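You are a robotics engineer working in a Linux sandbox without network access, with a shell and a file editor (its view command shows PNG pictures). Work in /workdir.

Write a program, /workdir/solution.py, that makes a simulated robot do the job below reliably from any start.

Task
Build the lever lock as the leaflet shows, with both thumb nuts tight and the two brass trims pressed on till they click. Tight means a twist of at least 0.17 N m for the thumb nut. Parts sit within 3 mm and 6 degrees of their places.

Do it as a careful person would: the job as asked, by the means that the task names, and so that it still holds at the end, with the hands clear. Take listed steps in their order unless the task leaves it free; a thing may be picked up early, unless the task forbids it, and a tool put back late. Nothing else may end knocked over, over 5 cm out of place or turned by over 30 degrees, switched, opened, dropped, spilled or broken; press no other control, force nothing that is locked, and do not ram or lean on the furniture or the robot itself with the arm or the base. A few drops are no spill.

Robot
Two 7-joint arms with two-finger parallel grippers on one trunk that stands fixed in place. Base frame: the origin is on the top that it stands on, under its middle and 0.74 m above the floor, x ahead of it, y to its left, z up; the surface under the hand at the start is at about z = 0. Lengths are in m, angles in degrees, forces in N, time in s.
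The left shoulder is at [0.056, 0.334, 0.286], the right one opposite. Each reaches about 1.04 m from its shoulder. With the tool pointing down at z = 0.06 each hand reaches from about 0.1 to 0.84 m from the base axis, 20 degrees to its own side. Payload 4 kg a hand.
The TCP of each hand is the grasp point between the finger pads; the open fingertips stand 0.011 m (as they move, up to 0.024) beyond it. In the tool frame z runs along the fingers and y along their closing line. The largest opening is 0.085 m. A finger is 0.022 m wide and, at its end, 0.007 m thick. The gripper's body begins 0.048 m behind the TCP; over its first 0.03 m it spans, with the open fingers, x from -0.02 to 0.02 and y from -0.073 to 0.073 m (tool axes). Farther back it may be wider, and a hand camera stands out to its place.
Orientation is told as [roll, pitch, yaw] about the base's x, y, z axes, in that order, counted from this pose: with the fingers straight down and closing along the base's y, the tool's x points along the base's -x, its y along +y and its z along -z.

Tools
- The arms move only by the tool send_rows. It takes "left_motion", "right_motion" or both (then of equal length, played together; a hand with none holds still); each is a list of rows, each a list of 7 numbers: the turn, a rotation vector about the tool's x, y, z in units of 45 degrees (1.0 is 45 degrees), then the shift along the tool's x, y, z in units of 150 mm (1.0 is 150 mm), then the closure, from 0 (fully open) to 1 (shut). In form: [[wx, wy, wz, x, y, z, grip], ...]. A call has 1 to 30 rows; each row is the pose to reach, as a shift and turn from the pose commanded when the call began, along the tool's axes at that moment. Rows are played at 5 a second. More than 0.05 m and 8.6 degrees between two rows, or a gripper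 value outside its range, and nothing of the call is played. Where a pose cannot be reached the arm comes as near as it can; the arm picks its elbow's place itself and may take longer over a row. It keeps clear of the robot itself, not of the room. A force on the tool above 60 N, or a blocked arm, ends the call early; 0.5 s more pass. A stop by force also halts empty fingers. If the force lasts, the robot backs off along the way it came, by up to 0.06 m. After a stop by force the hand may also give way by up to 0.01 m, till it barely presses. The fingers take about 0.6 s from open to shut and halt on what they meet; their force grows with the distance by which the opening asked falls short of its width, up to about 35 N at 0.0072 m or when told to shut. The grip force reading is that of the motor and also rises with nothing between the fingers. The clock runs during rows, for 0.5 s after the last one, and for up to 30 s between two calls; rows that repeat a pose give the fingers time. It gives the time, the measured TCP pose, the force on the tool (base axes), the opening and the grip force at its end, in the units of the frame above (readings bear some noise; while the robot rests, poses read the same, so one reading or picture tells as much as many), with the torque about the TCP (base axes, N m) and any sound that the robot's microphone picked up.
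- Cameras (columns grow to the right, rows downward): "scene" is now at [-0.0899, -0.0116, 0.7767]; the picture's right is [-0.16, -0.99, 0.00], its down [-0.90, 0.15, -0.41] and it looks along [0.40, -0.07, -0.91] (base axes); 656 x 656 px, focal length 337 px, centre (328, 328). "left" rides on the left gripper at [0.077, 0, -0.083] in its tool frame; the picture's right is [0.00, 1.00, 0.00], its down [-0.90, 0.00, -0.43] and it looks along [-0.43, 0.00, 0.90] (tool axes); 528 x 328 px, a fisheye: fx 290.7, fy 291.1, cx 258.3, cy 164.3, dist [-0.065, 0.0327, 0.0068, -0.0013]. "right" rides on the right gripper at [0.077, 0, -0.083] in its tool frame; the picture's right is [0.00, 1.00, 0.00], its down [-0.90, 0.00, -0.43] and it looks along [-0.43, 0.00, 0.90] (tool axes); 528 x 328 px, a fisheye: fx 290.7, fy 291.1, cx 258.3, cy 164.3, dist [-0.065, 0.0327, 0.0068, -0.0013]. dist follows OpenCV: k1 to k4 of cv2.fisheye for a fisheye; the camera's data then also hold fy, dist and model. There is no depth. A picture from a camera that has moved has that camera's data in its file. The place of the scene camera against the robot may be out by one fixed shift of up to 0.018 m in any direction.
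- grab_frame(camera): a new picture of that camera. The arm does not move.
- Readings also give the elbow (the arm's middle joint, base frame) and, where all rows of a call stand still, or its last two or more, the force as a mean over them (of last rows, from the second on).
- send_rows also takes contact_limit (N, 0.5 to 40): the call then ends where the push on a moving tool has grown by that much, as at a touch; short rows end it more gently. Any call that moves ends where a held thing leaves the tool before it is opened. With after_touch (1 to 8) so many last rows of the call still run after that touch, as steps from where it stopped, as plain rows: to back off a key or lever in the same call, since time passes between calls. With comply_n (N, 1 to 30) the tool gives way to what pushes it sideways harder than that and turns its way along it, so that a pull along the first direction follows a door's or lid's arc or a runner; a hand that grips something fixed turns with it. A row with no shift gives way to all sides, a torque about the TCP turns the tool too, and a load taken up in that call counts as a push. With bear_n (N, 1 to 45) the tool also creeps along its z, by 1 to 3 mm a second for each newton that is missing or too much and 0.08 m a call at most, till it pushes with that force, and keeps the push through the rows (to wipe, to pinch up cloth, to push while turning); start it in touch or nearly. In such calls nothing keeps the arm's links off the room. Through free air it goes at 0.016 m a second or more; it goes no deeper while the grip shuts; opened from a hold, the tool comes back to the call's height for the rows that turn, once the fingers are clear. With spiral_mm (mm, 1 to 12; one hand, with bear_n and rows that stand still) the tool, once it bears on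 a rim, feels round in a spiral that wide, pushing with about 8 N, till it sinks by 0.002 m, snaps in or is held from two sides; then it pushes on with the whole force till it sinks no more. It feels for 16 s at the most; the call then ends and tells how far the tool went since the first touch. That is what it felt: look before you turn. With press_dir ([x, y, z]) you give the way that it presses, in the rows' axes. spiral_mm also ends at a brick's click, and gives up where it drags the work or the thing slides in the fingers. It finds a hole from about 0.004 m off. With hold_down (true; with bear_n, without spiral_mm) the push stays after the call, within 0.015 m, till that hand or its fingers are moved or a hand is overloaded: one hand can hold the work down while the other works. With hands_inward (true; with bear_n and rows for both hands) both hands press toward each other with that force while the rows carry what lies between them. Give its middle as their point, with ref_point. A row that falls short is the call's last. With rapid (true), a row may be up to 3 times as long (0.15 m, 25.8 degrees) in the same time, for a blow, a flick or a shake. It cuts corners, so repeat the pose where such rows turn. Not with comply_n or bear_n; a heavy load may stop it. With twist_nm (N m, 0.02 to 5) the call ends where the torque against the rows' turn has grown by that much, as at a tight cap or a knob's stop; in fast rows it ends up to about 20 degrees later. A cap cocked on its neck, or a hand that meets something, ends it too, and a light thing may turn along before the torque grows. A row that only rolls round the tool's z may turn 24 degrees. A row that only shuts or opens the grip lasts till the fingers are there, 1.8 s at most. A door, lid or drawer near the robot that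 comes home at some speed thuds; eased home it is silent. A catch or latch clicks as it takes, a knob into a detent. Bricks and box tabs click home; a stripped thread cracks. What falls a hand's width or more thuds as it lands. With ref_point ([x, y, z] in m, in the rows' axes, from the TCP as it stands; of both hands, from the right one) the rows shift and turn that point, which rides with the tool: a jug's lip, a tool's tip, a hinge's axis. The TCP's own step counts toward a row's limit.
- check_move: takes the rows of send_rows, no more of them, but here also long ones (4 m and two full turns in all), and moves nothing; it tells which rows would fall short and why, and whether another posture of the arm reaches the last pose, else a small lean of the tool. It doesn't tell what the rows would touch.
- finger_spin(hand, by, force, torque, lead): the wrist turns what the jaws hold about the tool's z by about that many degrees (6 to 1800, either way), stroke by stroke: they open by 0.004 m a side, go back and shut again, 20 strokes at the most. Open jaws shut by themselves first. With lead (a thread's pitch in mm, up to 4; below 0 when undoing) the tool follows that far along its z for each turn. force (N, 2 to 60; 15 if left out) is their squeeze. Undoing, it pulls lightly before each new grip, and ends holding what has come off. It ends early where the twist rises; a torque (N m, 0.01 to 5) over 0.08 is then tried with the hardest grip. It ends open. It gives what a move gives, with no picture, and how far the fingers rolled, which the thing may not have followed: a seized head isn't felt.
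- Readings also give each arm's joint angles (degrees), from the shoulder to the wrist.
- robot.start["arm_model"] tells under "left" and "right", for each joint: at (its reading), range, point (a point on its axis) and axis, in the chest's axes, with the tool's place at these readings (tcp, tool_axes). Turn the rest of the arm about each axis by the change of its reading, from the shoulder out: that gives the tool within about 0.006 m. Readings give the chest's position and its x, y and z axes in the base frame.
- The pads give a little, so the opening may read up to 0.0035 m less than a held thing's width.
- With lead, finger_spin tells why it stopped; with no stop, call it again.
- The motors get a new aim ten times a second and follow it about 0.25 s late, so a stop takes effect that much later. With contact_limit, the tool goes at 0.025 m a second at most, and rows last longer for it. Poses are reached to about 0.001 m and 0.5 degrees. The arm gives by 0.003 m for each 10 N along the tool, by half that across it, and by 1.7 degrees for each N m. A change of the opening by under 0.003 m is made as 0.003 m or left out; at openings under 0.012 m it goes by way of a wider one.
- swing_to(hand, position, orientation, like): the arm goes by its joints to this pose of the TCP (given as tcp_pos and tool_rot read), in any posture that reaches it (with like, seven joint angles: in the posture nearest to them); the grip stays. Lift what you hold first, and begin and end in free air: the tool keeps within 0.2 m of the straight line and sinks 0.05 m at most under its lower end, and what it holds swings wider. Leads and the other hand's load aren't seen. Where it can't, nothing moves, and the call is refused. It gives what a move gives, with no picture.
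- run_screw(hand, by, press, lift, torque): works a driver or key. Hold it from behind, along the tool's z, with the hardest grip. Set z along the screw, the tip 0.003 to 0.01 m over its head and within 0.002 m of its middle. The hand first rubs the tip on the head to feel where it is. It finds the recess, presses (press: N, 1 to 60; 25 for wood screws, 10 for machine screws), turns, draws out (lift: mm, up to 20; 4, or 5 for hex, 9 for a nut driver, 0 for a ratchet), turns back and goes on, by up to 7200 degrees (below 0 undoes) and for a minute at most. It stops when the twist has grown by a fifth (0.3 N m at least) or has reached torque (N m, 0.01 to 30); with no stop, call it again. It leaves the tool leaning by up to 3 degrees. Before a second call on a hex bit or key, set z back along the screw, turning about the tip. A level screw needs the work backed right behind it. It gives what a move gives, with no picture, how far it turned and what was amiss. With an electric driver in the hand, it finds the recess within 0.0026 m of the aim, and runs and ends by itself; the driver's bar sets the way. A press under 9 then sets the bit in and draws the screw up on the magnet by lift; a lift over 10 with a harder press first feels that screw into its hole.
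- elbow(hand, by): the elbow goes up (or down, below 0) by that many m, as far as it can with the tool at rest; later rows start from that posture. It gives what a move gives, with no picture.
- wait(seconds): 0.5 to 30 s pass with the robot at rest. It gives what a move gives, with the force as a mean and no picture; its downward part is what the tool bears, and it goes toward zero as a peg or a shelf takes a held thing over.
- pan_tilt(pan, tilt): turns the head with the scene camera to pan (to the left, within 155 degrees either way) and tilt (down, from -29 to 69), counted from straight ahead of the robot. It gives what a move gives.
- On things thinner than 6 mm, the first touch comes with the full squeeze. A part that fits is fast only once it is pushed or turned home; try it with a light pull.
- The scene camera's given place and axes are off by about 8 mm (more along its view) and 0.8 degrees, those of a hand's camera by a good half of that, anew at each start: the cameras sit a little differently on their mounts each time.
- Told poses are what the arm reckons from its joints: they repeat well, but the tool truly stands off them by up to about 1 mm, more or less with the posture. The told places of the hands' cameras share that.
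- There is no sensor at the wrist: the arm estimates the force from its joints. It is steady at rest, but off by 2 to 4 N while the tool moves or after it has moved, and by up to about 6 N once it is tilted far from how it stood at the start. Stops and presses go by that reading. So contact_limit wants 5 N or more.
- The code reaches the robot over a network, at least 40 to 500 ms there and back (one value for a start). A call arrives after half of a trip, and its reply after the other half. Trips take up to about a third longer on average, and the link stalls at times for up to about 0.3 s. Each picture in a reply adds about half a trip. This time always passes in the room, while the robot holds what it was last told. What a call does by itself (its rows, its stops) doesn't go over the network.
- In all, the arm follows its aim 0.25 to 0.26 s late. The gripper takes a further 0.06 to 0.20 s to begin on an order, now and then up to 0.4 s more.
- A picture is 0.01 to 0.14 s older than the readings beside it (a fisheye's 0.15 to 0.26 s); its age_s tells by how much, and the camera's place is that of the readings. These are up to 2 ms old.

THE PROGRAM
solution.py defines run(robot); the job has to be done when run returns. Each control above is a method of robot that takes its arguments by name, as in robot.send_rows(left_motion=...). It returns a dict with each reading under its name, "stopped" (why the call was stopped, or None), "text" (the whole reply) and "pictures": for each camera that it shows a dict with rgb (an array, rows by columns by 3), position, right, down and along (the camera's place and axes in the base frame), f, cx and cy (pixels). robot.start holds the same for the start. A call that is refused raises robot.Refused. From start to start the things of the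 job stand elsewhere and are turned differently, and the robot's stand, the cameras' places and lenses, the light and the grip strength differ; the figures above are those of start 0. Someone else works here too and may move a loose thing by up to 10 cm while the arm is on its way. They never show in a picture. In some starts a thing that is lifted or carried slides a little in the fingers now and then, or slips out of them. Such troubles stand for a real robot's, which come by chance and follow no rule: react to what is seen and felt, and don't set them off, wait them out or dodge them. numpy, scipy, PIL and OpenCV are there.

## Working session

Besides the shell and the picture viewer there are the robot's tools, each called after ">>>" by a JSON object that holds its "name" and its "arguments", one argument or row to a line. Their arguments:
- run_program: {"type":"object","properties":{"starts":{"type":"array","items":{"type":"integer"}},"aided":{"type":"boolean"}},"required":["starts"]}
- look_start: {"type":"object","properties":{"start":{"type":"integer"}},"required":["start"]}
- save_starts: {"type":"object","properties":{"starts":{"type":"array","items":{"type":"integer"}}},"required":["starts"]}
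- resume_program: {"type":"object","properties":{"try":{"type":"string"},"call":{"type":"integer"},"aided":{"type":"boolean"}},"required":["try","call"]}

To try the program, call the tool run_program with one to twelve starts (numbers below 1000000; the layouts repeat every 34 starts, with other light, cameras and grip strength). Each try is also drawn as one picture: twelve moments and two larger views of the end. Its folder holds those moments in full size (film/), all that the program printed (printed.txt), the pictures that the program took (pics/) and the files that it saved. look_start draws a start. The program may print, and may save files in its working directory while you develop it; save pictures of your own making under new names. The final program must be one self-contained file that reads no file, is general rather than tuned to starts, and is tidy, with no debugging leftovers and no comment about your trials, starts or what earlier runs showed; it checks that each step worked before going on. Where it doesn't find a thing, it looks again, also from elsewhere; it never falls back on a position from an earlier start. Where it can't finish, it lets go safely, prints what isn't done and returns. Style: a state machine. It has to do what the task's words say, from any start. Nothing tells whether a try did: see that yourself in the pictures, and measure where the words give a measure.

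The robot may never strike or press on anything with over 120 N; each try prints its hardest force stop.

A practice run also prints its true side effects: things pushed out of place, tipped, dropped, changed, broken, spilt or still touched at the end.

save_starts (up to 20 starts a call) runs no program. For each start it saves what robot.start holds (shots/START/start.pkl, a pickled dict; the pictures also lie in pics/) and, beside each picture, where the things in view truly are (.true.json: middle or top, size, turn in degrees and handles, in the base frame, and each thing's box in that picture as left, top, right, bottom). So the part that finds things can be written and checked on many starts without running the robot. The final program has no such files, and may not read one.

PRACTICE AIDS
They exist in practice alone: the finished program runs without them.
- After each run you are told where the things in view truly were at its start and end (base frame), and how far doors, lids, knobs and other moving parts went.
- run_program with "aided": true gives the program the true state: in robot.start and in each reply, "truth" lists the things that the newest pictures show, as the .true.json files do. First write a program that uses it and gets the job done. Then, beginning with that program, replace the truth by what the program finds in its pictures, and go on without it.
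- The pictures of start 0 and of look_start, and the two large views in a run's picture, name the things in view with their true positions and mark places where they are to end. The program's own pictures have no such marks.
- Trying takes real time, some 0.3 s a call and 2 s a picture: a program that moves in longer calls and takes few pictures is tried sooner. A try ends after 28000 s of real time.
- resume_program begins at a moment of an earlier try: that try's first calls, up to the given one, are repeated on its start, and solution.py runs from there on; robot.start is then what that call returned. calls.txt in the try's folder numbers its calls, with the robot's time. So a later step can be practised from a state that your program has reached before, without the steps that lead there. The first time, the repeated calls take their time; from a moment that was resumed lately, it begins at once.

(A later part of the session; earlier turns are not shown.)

```bash
cd /workdir && cat src/20_shapes.py | sed -n 60,103p; cat src/60_arm.py
```

```text
# ----------------------------------------------------------------------------------------------
# The lock's case. Its axes: x along the long side, y from the keyhole's wall toward the latch.
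# ----------------------------------------------------------------------------------------------

FLOOR, RIM, STUD_TOP, PLATE = 22.5, 46.8, 60.3, 3.9
PIVOT, SPINDLE, KEYHOLE = (-8, -8), (28, -8), (-22, -34)
STUDS = (-56, -40), (60, 12)


def pin(x, y, radius, top):
    return lathe(x, y, [(radius, FLOOR), (radius, top - 1.5), (radius - 1, top)])


def ring(x, y, inner, outer, z0, z1):
    return disc(x, y, outer, z0, z1), disc(x, y, inner, z0, z1, hole=True)


def keyhole(radius, slot, reach):
    start = np.degrees(np.arcsin(slot / radius))
    return np.r_[arc(0, 0, radius, start - 90, 270 - start), [(-slot, -reach), (slot, -reach)]]


CASE = Shape(
    prism(rounded(-86, 86, -74, 74, 3), 0.6, 17.8),
    block(-80, 80, -60, 60, 17.8, FLOOR),
    prism([(-80, -60), (80, -60), (80, -38.1), (76.15, -38.1), (76.15, -56.15), (-76.15, -56.15),
           (-76.15, -22.9), (-80, -22.9)], FLOOR, RIM),
    prism([(80, -26), (80, 60), (-80, 60), (-80, 46), (-76.15, 46), (-76.15, 56.15), (76.15, 56.15),
           (76.15, -26)], FLOOR, RIM),
    block(-80, -76.15, 7, 24.1, FLOOR, RIM),
    *ring(*SPINDLE, 11.4, 14.5, FLOOR, 25.5), *ring(*KEYHOLE, 9.35, 12.3, FLOOR, 25.1),
    block(-23.45, -20.55, -43.3, -39.05, FLOOR, 25.1),
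    pin(*PIVOT, 3.45, 47), pin(14.35, 6.8, 2, 34), pin(26.05, 12, 2, 34),
    *(pin(x, y, 3.05, STUD_TOP) for x, y in STUDS),
    block(-35.8, -26.2, 39.8, 45, FLOOR, 30.5), block(-35.8, -26.2, 25.2, 30.3, FLOOR, 30.5),
    block(15.2, 21.3, 39.9, 45.8, FLOOR, 30.6), block(30.7, 33.4, 29.2, 40.8, FLOOR, 25.7),
    block(66.8, 76.15, 27.2, 42.8, FLOOR, 35.4),
    *(block(x - 2.2, x + 2.2, y - 1.3, y + 1.3, FLOOR, 28) for x in (37.5, 62.6) for y in (26.7, 43.5)),
    *(disc(x, y, 3.35, 17.8, 19.3) for x in (-76.45, 76.45) for y in (-67.2, 67.2)),
    disc(30, -44.1, 3.35, FLOOR, 23.7), disc(-66.2, 15.9, 3.35, FLOOR, 23.7),
    spacing=1.5)
CASE_OUTLINE = Shape(block(-86, 86, -74, 74, 0, 17.8), block(-80, 80, -60, 60, 17.8, RIM),
                     block(-76, 76, -56, 56, FLOOR, RIM, hole=True), spacing=5)


# ----------------------------------------------------------------------------------------------
# The robot's controls
# ----------------------------------------------------------------------------------------------

class Arm:
    def __init__(self, cell, side):
        self.cell, self.side = cell, side
        self.limb = Limb(cell.reading["arm_model"][side], np.array(cell.reading["chest position"]))
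        self.aim, self.asked_opening = self.tool, WIDE
        self.mount, self.frames = CAMERA_MOUNT, []
        self.load, self.gripped = NO_LOAD, None
        self.lens = self.picture(cell.reading["pictures"][side])

    def read(self, name):
        return np.array(self.cell.reading[f"{self.side}_{name}"], float)

    @property
    def tool(self):
        pose = shift(*self.read("tcp_pos") * 1000)
        pose[:3, :3] = Rotation.from_euler("xyz", self.read("tool_rot"), degrees=True).as_matrix()
        return pose @ DOWN

    @property
    def opening(self):
        return float(self.read("width")) * 1000

    @property
    def joints(self):
        return self.read("joint angles")

    @property
    def twist(self):
        """The torque round the upright on the hand, in N m: the mean of its reading and of what the arm's give tells."""
        return (self.read("wrist_torque")[2] + yaw_of(self.tool @ inverse(self.aim)) / 1.7) / 2

    @property
    def balls(self):
        return arm_balls(self.limb, self.joints, self.load)

    def play(self, poses, opening=None, **options):
        """Plays one row for each pose, with one opening or one for each; tells why the call was stopped, if it was."""
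        openings = np.broadcast_to(self.asked_opening if opening is None else opening, len(poses))
        self.asked_opening = float(openings[-1])
        steps = [inverse(self.aim) @ pose for pose in poses]
        rows = np.c_[[rotation_vector(step) / 45 for step in steps], [step[:3, 3] / 150 for step in steps],
                     np.clip(1 - openings / WIDE, 0, 1)].tolist()
        reply = self.cell.call("send_rows", **{f"{self.side}_motion": rows}, **options)
        stopped = reply["stopped"] or ("out of reach" in reply["text"] and "out of reach")
        if stopped and "row's line" in stopped:
            way = poses[-1][:3, 3] - self.aim[:3, 3]
            self.aim = between(self.aim, poses[-1], (self.tool[:3, 3] - self.aim[:3, 3]) @ way / (way @ way + 1e-9))
        else:
            self.aim = self.tool if stopped else poses[-1]
        self.check_grip(reply)
        return stopped

    def check_grip(self, reply):
        if self.gripped and ("left the tool" in (reply["stopped"] or "") or self.opening < 2):
            self.load, self.gripped = NO_LOAD, None
            raise Slipped(f"it slipped out of the {self.side} hand")
        if self.gripped and self.opening < self.gripped - 3.5:
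            self.gripped = self.opening
            raise Trouble(f"it has turned in the {self.side} hand")

    def move(self, target, opening=None, step=45.0, rest=0, **options):
        """Goes straight to the target, `step` mm a row."""
        start, change = self.aim, inverse(self.aim) @ target
        count = int(max(length(change[:3, 3]) / step, length(rotation_vector(change)) / 8)) + 1
        poses = [between(start, target, (row + 1) / count) for row in range(count)] + [target] * rest
        for first in range(0, len(poses), 30):
            stopped = self.play(poses[first:first + 30], opening, **options)
            if stopped:
                return stopped
        return None

    def feel(self, target, step=1.2):
        """Goes gently toward the target, until something stops it twice; tells whether it got there."""
        return any(not self.move(target, step=step, contact_limit=6) or length((self.aim - target)[:3, 3]) < 1.5 for _ in range(2))

    def open(self, opening=WIDE):
        self.load, self.gripped = NO_LOAD, None
        if opening != self.asked_opening:
            self.play([self.aim] * 3, opening)

    def close_on(self, width):
        """Shuts the fingers; tells whether they met something of this width."""
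        self.play([self.aim] * 3, 0)
        return self.holds(width)

    def holds(self, width):
        return abs(self.opening - width + 0.5) < 2.5

    def swing(self, joints, tool=None, halvings=3):
        """Goes by the joints to this posture. A swing that is refused is made in halves or, if it is short, in rows."""
        tool = self.limb.frames(joints)[2] if tool is None else tool
        angles = Rotation.from_matrix((tool @ DOWN)[:3, :3]).as_euler("xyz", degrees=True)
        try:
            reply = self.cell.call("swing_to", hand=self.side, position=(tool[:3, 3] / 1000).tolist(),
                                   orientation=angles.tolist(), like=joints.tolist())
        except NoWay:
            if np.abs(joints - self.joints).max() > 25 and halvings:
                self.swing((joints + self.joints) / 2, None, halvings - 1)
                return self.swing(joints, tool, halvings - 1)
            if np.abs(joints - self.joints).max() > 25:
                raise
            stopped = self.move(tool, step=15, contact_limit=15)
        else:
            stopped = reply["stopped"]
            self.aim = self.tool if stopped else tool
            self.check_grip(reply)
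        if stopped or length(self.tool[:3, 3] - tool[:3, 3]) > 15:
            raise Trouble(f"the {self.side} arm was stopped on its way")

    def rise(self):
        above = raised(self.aim, self.load)
        above = self.cell.room.aloft(above, self.load) if self.cell.room else above
        if above[2, 3] > self.aim[2, 3] + 3:
            self.move(above, step=25)

    def picture(self, frame):
        """The frame as a picture from this hand; the first ones with open fingers also place the camera."""
        if self.opening > WIDE - 0.6 and len(self.frames) < 8:
            mount, worth = measure_mount([*self.frames, frame], self.mount if self.frames else None)
            if worth > 0.62:
                self.mount, self.frames = mount, [*self.frames, frame]
        picture = Picture(frame, self.side, self.tool, self.opening)
        picture.pose = self.tool @ self.mount
        return picture

    def look(self):
        time.sleep(0.3)
        picture = self.picture(self.cell.call("grab_frame", camera=self.side)["pictures"][self.side])
        picture.balls = np.r_[self.balls[:12], self.cell.other(self).balls]
        return picture


class Cell:
    """The robot with both arms, in its room."""

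    def __init__(self, robot):
        self.robot, self.reading = robot, robot.start
        self.arms = [Arm(self, side) for side in ("left", "right")]
        self.room, self.sounds = None, set()

    def call(self, name, **arguments):
        try:
            reply = getattr(self.robot, name)(**arguments)
        except self.robot.Refused as refusal:
            raise NoWay(f"{name} was refused: {refusal}") from None
        if "left_tcp_pos" in reply:
            self.reading = reply
        self.sounds.update(line[6:].strip() for line in reply["text"].splitlines() if line.startswith("heard:"))
        return reply

    def other(self, arm):
        return self.arms[arm is self.arms[0]]

    def travel(self, arm, tools, roomy=False):
        """Takes the hand to the first pose, in a posture from which it can go straight on to the others."""
        for first in self.room.aloft(tools[0], arm.load), tools[0]:
            if path := self.room.stance(arm.limb, [first, *tools], roomy):
                break
        else:
            raise NoWay(f"the {arm.side} hand does not reach there")
        arm.rise()
        stops = self.clear_route(arm, path)
        for joints in stops[:-1]:
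            arm.swing(joints)
        arm.swing(stops[-1], first)
        if first[2, 3] > tools[0][2, 3]:
            arm.move(tools[0], step=15, contact_limit=12)

    def clear_route(self, arm, path):
        """Postures that lead the arm to the path's start. The other arm makes way, or else is passed where it stands."""
        other, there = self.other(arm), np.concatenate([arm_balls(arm.limb, joints) for joints in path])
        route = self.room.route(arm.limb, arm.joints, path[0], arm.load)
        if route and self.make_way(other, np.r_[route[1], there]):
            return route[0]
        if self.make_way(other, there) or (self.make_way(arm, other.balls[4:] + (0, 0, 0, 60)) and self.make_way(other, there)):
            if route := self.room.route(arm.limb, arm.joints, path[0], arm.load, other.balls):
                return route[0]
        raise NoWay(f"the {arm.side} hand finds no way there")

    def passes(self, arm, tool):
        """Whether the arm can go straight to this pose from where it is, clear of the room and the other arm."""
        joints = arm.joints
        for share in np.linspace(0.2, 1, 5):
            joints = arm.limb.solve(joints, between(arm.aim, tool, share))
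            balls = arm_balls(arm.limb, joints, arm.load)
            if not arm.limb.easy(joints, 0.3) or min(self.room.gap(balls), ball_gap(balls, self.other(arm).balls) - 15) < 8:
                return False
        return True

    def bring(self, arm, tools, points, things):
        """Like `travel`, for a hand whose load, with these points, is to stay low over the things on the bench."""
        path = self.room.stance(arm.limb, tools)
        ends = np.array([arm.aim[:3, 3], tools[0][:3, 3]])
        relief = Relief(ends.mean(0), things, length(ends[1] - ends[0]) / 2 + 350)
        route = path and self.room.skim(arm.limb, arm.joints, path[0], arm.load, points, relief)
        if not route or not self.make_way(self.other(arm), np.concatenate([route[1], *(arm_balls(arm.limb, joints) for joints in path)])):
            note("high carry")
            return self.travel(arm, [raised(tools[0], arm.load), *tools])
        stops = route[0]
        arm.move(shift(z=max(0, arm.limb.frames(stops[0])[2][2, 3] - arm.aim[2, 3])) @ arm.aim, step=8)
        for joints in stops[1:]:
            arm.swing(joints)

    def make_way(self, arm, swept):
        """Parks the arm clear of the swept balls, if it is among them; tells whether it is clear now."""
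        enough = min(35, ball_gap(arm.balls[:1], swept) - 8)
        if ball_gap(arm.balls, swept) > enough:
            return True
        arm.rise()
        spots = []
        for bearing, radius, height in itertools.product(range(-160, 161, 16), (130, 200, 300, 420, 560), (340, 480)):
            joints = self.room.tucked(arm.limb, np.r_[bearing, 20, 0, 90, 0, 70, arm.joints[6]], radius, height)
            balls = arm_balls(arm.limb, joints, arm.load)
            gap = ball_gap(balls, swept)
            if gap > enough and self.room.gap(balls) > 20 and arm.limb.within(joints):
                behind = any(self.room.gap(arm_balls(arm.limb, share)) < 0 for share in np.linspace(joints, [0, *joints[1:]], 12))
                spots.append((np.abs(joints - arm.joints).max() - 0.4 * min(gap, 250) + 150 * behind, joints))
        spots = [joints for _, joints in sorted(spots, key=lambda spot: spot[0])]
        for joints, effort in (*zip(spots[:20], itertools.repeat(0)), *zip(spots[:9:4], itertools.repeat(1000))):
            route = self.room.route(arm.limb, arm.joints, joints, arm.load, self.other(arm).balls, effort)
            if route:
                for stop in route[0]:
                    arm.swing(stop)
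                return True
        return False

    def stand_back(self, point):
        """Takes each arm away from the point and from the other arm, as far as that can be done."""
        for arm in self.arms:
            with contextlib.suppress(NoWay):
                self.make_way(arm, np.r_[[[*point, 200]], self.other(arm).balls[4:] + (0, 0, 0, 60)])
```

```bash
cd /workdir && cat dev/pk.py && cat src/70_planning.py
```

```text
"""tools + loaders for the harness' pickles"""
exec(open('/workdir/dev/tools.py').read())
_n,_s=note,show
exec(open('/workdir/dev/r_dev.py').read())
note,show=_n,_s
_G['robot']=object()
def rundir(r): return sorted(glob.glob(f'/workdir/runs/{r}*'))[-1]
def pic(r,n):
    f=glob.glob(f'{rundir(r)}/p{n:03d}_*.pkl')[0]; p=_load(f); p.name=os.path.basename(f)[:-4]; return p
def states(r):
    """call number -> (job, state name, calls, pics)"""
    out=[]
    for f in glob.glob(f'{rundir(r)}/st/*.pkl'): out.append((float(f[:-4].split('_')[-1]),f))
    return [f for _,f in sorted(out)]
def state_at(r,t):
    return _load(min(states(r),key=lambda f:abs(float(f[:-4].split('_')[-1])-t)))
def raw(p,s=2,box=None):
    return overlay(p,[],s=s,box=box or [0,0,528,328])


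# ----------------------------------------------------------------------------------------------
# Choosing how to hold a part so that it can be both taken and put in its place
# ----------------------------------------------------------------------------------------------

# Ways to hold a part, as arrays: the tool's poses in the part's axes, the part's widths, the costs,
# and numbers that are alike where the tool is turned alike.
Holds = collections.namedtuple("Holds", "tools widths costs attitudes")
Stand = collections.namedtuple("Stand", "cost tool opening pose")
Plan = collections.namedtuple("Plan", "cost part arm held width take put final")

LEANS = [0, *(sign * lean for lean in (5, 10, 15, 20, *range(28, 180, 8)) for sign in (1, -1))]
STEEPEST = 60.5
STROKE, POKE = 96, 13


def holds_from(rows):
    tools, widths, costs = map(np.array, zip(*rows))
    _, attitudes = np.unique(np.round(tools[:, :3, :3] * 50).astype(int).reshape(-1, 9), axis=0, return_inverse=True)
    return Holds(tools, widths, costs, attitudes.ravel())


@functools.cache
def holds_of(kind, rescue=False):
    """All ways to hold the part; those that have less of it between the pads cost more."""
    rows = []
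    for grip, side, lean in itertools.product([*kind.grips, *kind.rescue * rescue], (-90, 90)[:1 + kind.turns % 2], LEANS):
        closing = turn(y=90) if grip.yaw is None else turn(z=grip.yaw)
        tool = shift(*grip.point) @ closing @ tool_at((0, 0, 0), side, lean)
        acrosses = (0, 4, -4, 7.5, -7.5, 9, -9)[:7 if rescue or kind in LEVERS else 5]
        for (rank, share), across in itertools.product(enumerate((1, 0.78, 0.57, 0.42, 0.25)), acrosses):
            if grip.depth * share > 2:
                rows.append((tool @ shift(across, 0, grip.depth * share - tip_depth(grip.width)), grip.width,
                             grip.cost + 0.6 * rank + abs(across) / 5 + 4 * (kind is KNOB and lean < -10)))
    return holds_from(rows)


def way_out(tool):
    """The steepest direction in which the pads slide off what they hold."""
    return unit(UP - tool[:3, 1] * tool[2, 1])


def backed(tool, distance):
    return shift(*way_out(tool) * distance) @ tool


def swung(start, end):
    """The shortest turn from one direction to another."""
    return turn(*unit(np.cross(start, end) + (1e-9, 0, 0)) * np.degrees(np.arccos(np.clip(start @ end, -1, 1))))


def load_of(kind, held):
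    """Balls round a part that is held in this pose of the tool's axes."""
    box = np.array(list(itertools.product(*np.linspace(kind.shape.points.min(0), kind.shape.points.max(0), 3).T)))
    return np.c_[apply(held, box), np.full(len(box), 4)]


@functools.cache
def outer_faces(kind):
    """The faces of the part's hull, each as its normal divided by its distance from the centre of mass."""
    planes = np.unique(ConvexHull(kind.shape.points - kind.shape.centre).equations.round(3), axis=0)
    return planes[:, :3] / -planes[:, 3:]


def tumbles(kind, tool, width, tried):
    """Ways to let go of a part that is held so: the directions in its axes that point down, the heights and the costs.

    What counts most is how near to a good rest the part will topple. Directions near the `tried` ones cost more."""
    good = np.array([-(rest @ twin)[2, :3] for rest in kind.rests[:None if kind in (KEY, KNOB) else 1] for twin in kind.twins])
    slants = [(turn(z=yaw) @ turn(y=slant))[:3, 2] for slant in (25, 42, 55) for yaw in range(0, 360, 45)]
    downs = np.r_[[good[np.argmax(good @ tool[:3, 2])]], np.array([UP, *slants]) @ tool[:3, :3].T]
    faces, landed = outer_faces(kind), downs[:, None] + 0.13 * np.r_[np.eye(3), -np.eye(3)]
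    for _ in range(6):
        landed = unit(faces[np.argmax(landed @ faces.T, -1)])
    part, hand = ((points @ downs.T).max(0) for points in (kind.shape.points, apply(tool, hand_corners(width + 10))))
    heights, upright = np.maximum(0, 0.8 + hand - part), downs @ tool[:3, 2]
    costs = 12 * np.arccos(np.clip((landed @ good.T).max(-1), -1, 1)).mean(1) + 2 * np.arccos(np.clip((downs @ good.T).max(1), -1, 1))
    costs += 4 * sum(downs @ old > 0.96 for old in tried)
    usable = (upright > 0.52) & (np.ptp(kind.shape.points @ downs.T, axis=0) < 100)
    return downs, heights, np.where(usable, costs + heights / 3 + 2 * (1 - upright), np.inf)


def strokes(nut, tool):
    """The poses between which the tool turns to run the nut down."""
    return [about(nut, share * STROKE) @ tool for share in (-0.5, 0, 0.5)]


def strain(limb, tool):
    """The cost of the arm's posture at this tool pose."""
    bend = limb.bend(tool)
    if not 22 < bend < 146:
        return np.inf
    roll, across = abs(limb.sketch(tool)[6]), length(tool[:2, 3] - limb.shoulder[:2] * (1, -1))
    cost = max(0, 45 - bend) / 15 + max(0, bend - 135) / 10 + roll / 400 + max(0, roll - 150) / 8
    return cost + np.interp(across, (80, 140, 280), (12, 1.4, 0))


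class Site:
    """A pose at which a part is to be taken or put, among the things round it.

    At its `seat` in the lock a steep slant costs more, and a nut needs room for the hand's strokes.
    Only the holds with the indices `among` are thought of. In a tight spot the fingers may come down `askew`,
    opened wider, and turn the part by that angle as they shut. Their closing line may slope by the sine `roll`.
    Tool poses near the `failed` ones cost more. The pads open by `play` more than the part's width as they pass it."""

    def __init__(self, room, kind, pose, things, holds, failed, seat=False, among=slice(None), askew=0, roll=0.6, play=1.5):
        self.room, self.kind, self.pose, self.holds, self.failed, self.seat = room, kind, pose, holds, failed, seat
        self.around, self.owns, self.play = Relief(apply(pose, kind.middle), things), {}, play
        self.wider, pose = round(26 * np.tan(np.radians(abs(askew)))), about(pose @ shift(*kind.middle), askew) @ pose
        self.poses, self.strains = pose @ np.array(kind.twins), {}
        slants = np.full((len(holds.costs), len(self.poses)), np.inf)
        if not askew or self.around.headroom(apply(pose, 0.8 * kind.shape.points + 0.2 * kind.middle)) > 0:
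            slants[among] = self._slants(self.poses @ holds.tools[among, None], holds.widths[among, None] + self.wider, roll)
        self.costs = slants / 12 + (np.maximum(slants - 20, 0) / 6 if seat else 0) + np.sqrt(abs(askew)) / 2
        self.floors = self.costs.min(1)
        self.fingers, self.reaches = functools.cache(self._fingers), functools.cache(self._reaches)

    def _own_room(self, points, way=UP):
        """How far the points could go on against this direction before one of them meets the part itself."""
        key = tuple(np.round(way * 30))
        if key not in self.owns:
            frame = shift(z=300) @ swung(way, UP) @ shift(*-apply(self.pose, self.kind.middle))
            self.owns[key] = frame, Relief(frame[:3, 3] * 0, [(self.kind.shape, frame @ self.pose)])
        frame, relief = self.owns[key]
        return relief.headroom(apply(frame, points))

    def _slants(self, tools, widths, roll):
        """How much each of these tool poses slants, the closing line's slope counted in; infinite where it is of no use."""
        slants, slopes = np.degrees(np.arccos(np.clip(-tools[..., 2, 2], -1, 1))), np.abs(tools[..., 2, 1])
        usable = (slants <= STEEPEST) & (slopes < roll)
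        for width in np.unique(widths):
            some = usable & (widths == width)
            near, clear = (hand_corners(width + play) @ tools[some][:, :3, :3].transpose(0, 2, 1) + tools[some][:, None, :3, 3]
                           for play in (1.5, self.play))
            usable[some] = (self.around.headroom(near) > 0) & ((self._own_room(clear) > 0) | (slopes[some] > 0.03))
        return np.where(usable, slants + 20 * slopes, np.inf)

    def _fingers(self, hold, twin):
        """The cost of the cramped room that the fingers have here, and how far to open them; None if they have none."""
        tool, width = self.poses[twin] @ self.holds.tools[hold], self.holds.widths[hold] + self.wider
        way = way_out(tool)
        if self._own_room(apply(tool, hand_points(width + self.play)), way) < 0:
            return None
        for cost, spare, margin in ((0, 10, 3), (0.3, 6, 2.5), (0.8, 4.5, 1.5), (1.6, 4, 0.5), (3, 3, 0), (6, 1, 0)):
            points = apply(tool, hand_points(width - self.wider, width + spare))
            swept = points + np.arange(0, 61 if way[2] < 0.999 else 1, 10)[:, None, None] * way
            if self.around.headroom(swept, margin).min() > 0.4 and self._own_room(points[-2 * len(FINGER_BODY.points):], way) > 0:
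                if self.room.clearance(points[::7]) > margin:
                    cost += sum(3 for old in self.failed if np.all(apart(old, tool) < (8, 12)))
                    return cost, max(width + max(spare, 3), 12.5)
        return None

    def _reaches(self, limb, hold, twin):
        """Whether the arm can come down here."""
        tool = self.poses[twin] @ self.holds.tools[hold]
        turns = strokes(self.poses[twin], tool) if self.seat and self.kind is NUT else []
        way = [backed(tool, 45), tool] if abs(tool[2, 1]) > 0.05 else [tool]
        return bool(self.room.stance(limb, [raised(way[0], load_of(self.kind, inverse(self.holds.tools[hold]))), *way, *turns]))

    def stand(self, arm, hold, limit=np.inf):
        """The best way under the limit for this arm to stand here with the hold of this index; None if there is none."""
        best, twins = None, np.flatnonzero(self.costs[hold] < limit)
        attitudes = {twin: (arm.side, twin, self.holds.attitudes[hold]) for twin in twins}
        for twin, attitude in attitudes.items():
            if attitude not in self.strains:
                self.strains[attitude] = strain(arm.limb, self.poses[twin] @ self.holds.tools[hold])
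        for cost, twin in sorted((self.costs[hold, twin] + self.strains[attitudes[twin]], twin) for twin in twins):
            if cost < limit and (room := self.fingers(hold, twin)) and cost + room[0] < limit:
                if self.reaches(arm.limb, hold, twin):
                    limit = cost + room[0]
                    best = Stand(limit, self.poses[twin] @ self.holds.tools[hold], room[1], self.poses[twin])
                else:
                    self.strains[attitudes[twin]] = np.inf
        return best

    def handy(self, arms):
        """Indices of the holds that can be used here, as far as the tool's attitude tells."""
        holds, found = np.argsort(self.holds.costs + self.floors)[:np.isfinite(self.floors).sum()], set()
        for hold, attitude in zip(holds, self.holds.attitudes[holds]):
            if attitude not in found and any(self.stand(arm, hold) for arm in arms):
                found.add(attitude)
        return holds[np.isin(self.holds.attitudes[holds], list(found))]


def best_plan(arms, part, here, there, limit=np.inf):
    """The cheapest way under the limit for one arm to bring the part from one site to the other, or None."""
    best, holds = None, here.holds
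    floors = holds.costs + here.floors + there.floors
    for hold in np.argsort(floors):
        if floors[hold] >= limit:
            break
        for arm in arms:
            put = there.stand(arm, hold, limit - holds.costs[hold] - here.floors[hold])
            take = put and here.stand(arm, hold, limit - holds.costs[hold] - put.cost)
            if take:
                limit = holds.costs[hold] + take.cost + put.cost
                best = Plan(limit, part, arm, inverse(holds.tools[hold]), holds.widths[hold], take, put, there.seat)
    return best


class Planner:
    def __init__(self, bench):
        self.bench, self.failed, self.tumbled, self.begun = bench, [], [], 0.0

    def in_time(self, options, seconds):
        """The options that come up before the present plan has taken this long."""
        return itertools.takewhile(lambda _: time.process_time() < self.begun + seconds, options)

    def site(self, part, pose, holds=None, **options):
        return Site(self.bench.room, part.kind, pose, self.bench.things(part), holds or holds_of(part.kind), self.failed, **options)

    def free_spots(self, part):
        """Places on the bench where the part can be set down, those with most room and nearest the case first."""
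        spots = apply(self.bench.case, grid(range(-400, 341, 30), range(-280, 181, 30), 0))
        things = [apply(self.bench.case, CASE.points[::5]), *(other.points for other in self.bench.loose if other is not part)]
        room = self.bench.room
        gaps = np.min([cdist(spots[:, :2], np.concatenate(things)[:, :2]).min(1), room.workplace(spots),
                       room.robot(spots + 100 * UP) - 40], 0) - part.kind.radius
        covered = np.any([Delaunay(points[:, :2]).find_simplex(spots[:, :2]) >= 0 for points in things], 0)
        costs = length(spots - self.bench.case[:3, 3]) - 5 * np.minimum(gaps, 50)
        return spaced((spots[index] for index in np.argsort(costs) if gaps[index] > 12 and not covered[index]), 80)

    def stops(self, part, spot):
        """The poses in which the part can rest at this spot."""
        return [planar(*spot, yaw) @ rest for rest in part.kind.rests
                for yaw in range(0, 360 // (part.kind.turns if abs(rest[2, 2]) > 0.99 else 1), 45)]

    def plan(self, arms, parts, goal):
        """How to bring one of the parts to the goal, or else to a stop on the way; None if there is no way."""
        first, self.begun = parts[0], time.process_time()
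        if first.strayed and first.kind not in (KEY, KNOB) and first.kind.tilt(first.pose) > 12:
            return self.rescue(arms, first)
        there = self.site(first, goal, seat=True)
        best = self._cheapest(arms, [(part, self.site(part, part.pose)) for part in parts], there)
        if not best or best.take.opening < best.width + 3.5:
            skews = [(part, self.site(part, part.pose, askew=askew)) for askew in (12, -12, 24, -24, 36, -36)
                     for part in parts if part.kind.turns < ROUND or 10 < tilt_of(part.pose) < 170]
            best = self._cheapest(arms, skews, there, best)
        return best or self.rescue(arms, first)

    def _cheapest(self, arms, heres, there, best=None):
        for part, here in self.in_time(heres, 50):
            best = best_plan(arms, part, here, there, best.cost if best else np.inf) or best
        if best and (best.cost < 10 or len(heres) > 2):
            return best
        puts, limit = there.handy(arms), best.cost - 3 if best else np.inf
        for part, here in self.in_time(heres, 60):
            takes = here.handy(arms)
            for count, spot in enumerate(self.in_time(self.free_spots(part)[:24] if len(takes) and len(puts) else [], 60)):
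                if best and count > 2 - len(heres):
                    break
                for stop in self.stops(part, spot):
                    second = best_plan(arms, part, self.site(part, stop, among=puts), there, limit)
                    first = second and best_plan(arms, part, here, self.site(part, stop, among=takes), limit - second.cost)
                    if first:
                        best, limit = first, first.cost + second.cost - 1
        return best

    def stand(self, plan, pose, **options):
        """The stand for the plan's arm and hold with the part in this pose; None if there is none."""
        holds = holds_from([(inverse(plan.held), plan.width, 0)])
        return self.site(plan.part, pose, holds, play=4, **options).stand(plan.arm, 0)

    def rescue(self, arms, part):
        """How to take a part that lies badly and to let it go at a free spot, as near to upright as can be; or None."""
        holds, best, tried = holds_of(part.kind, rescue=True), None, set()
        ends = functools.cache(lambda hold: tumbles(part.kind, holds.tools[hold], holds.widths[hold], self.tumbled)[2].min())
        for askew in self.in_time((0, 15, -15, 30, -30), 100):
            here = self.site(part, part.pose, holds, askew=askew)
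            floors = {hold: holds.costs[hold] + here.floors[hold] + ends(hold) for hold in np.flatnonzero(np.isfinite(here.floors))}
            for hold, arm in itertools.product(sorted(floors, key=floors.get), arms):
                limit, attitude = best.cost if best else np.inf, (arm.side, holds.attitudes[hold])
                if floors[hold] >= limit or len(tried) > (8 if best else 40):
                    break
                if attitude not in tried and (take := here.stand(arm, hold, limit - holds.costs[hold] - ends(hold))):
                    tried.add(attitude)
                    best = self.way_down(Plan(holds.costs[hold] + take.cost, part, arm, inverse(holds.tools[hold]),
                                              holds.widths[hold], take, None, False), limit) or best
        return best

    def way_down(self, plan, limit=np.inf):
        """The plan changed so that it lets the held part go on the bench; None if that cannot be done under the limit."""
        kind, spots = plan.part.kind, self.free_spots(plan.part)[:6]
        for down, height, cost in sorted(zip(*tumbles(kind, inverse(plan.held), plan.width, self.tumbled)), key=lambda way: way[2]):
            for spot in spots if plan.cost + cost < limit else []:
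                poses = (planar(*spot[:2], height, yaw) @ kind.resting(swung(down, -UP)) for yaw in range(0, 360, 45))
                if stands := [stand for pose in poses if (stand := self.stand(plan, pose, roll=0.85))]:
                    return plan._replace(cost=plan.cost + cost, put=min(stands, key=lambda stand: stand.cost), final=False)
        return None

    def pokes(self, arms, part):
        """Arms and tool poses that have both fingertips on a fitted part, beside its hole; the best first."""
        top = *part.kind.middle[:2], part.kind.shape.high[2] + 1
        holds = holds_from([(tool_at(top, yaw, lean) @ shift(-11 * np.sign(lean), 0, -tip_depth(POKE)), POKE, 0)
                            for yaw in range(0, 360 // part.kind.turns, 30) for lean in LEANS[:11]])
        site = self.site(part, part.pose, holds)
        options = [(stand.cost + rank - tilt_of(stand.tool) / 4, arm, stand.tool) for rank, arm in enumerate(arms)
                   for hold in range(len(holds.costs)) if (stand := site.stand(arm, hold))]
        if not options:
            raise NoWay("no hand gets there to press")
        return [option[1:] for option in sorted(options, key=lambda option: option[0])]
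```

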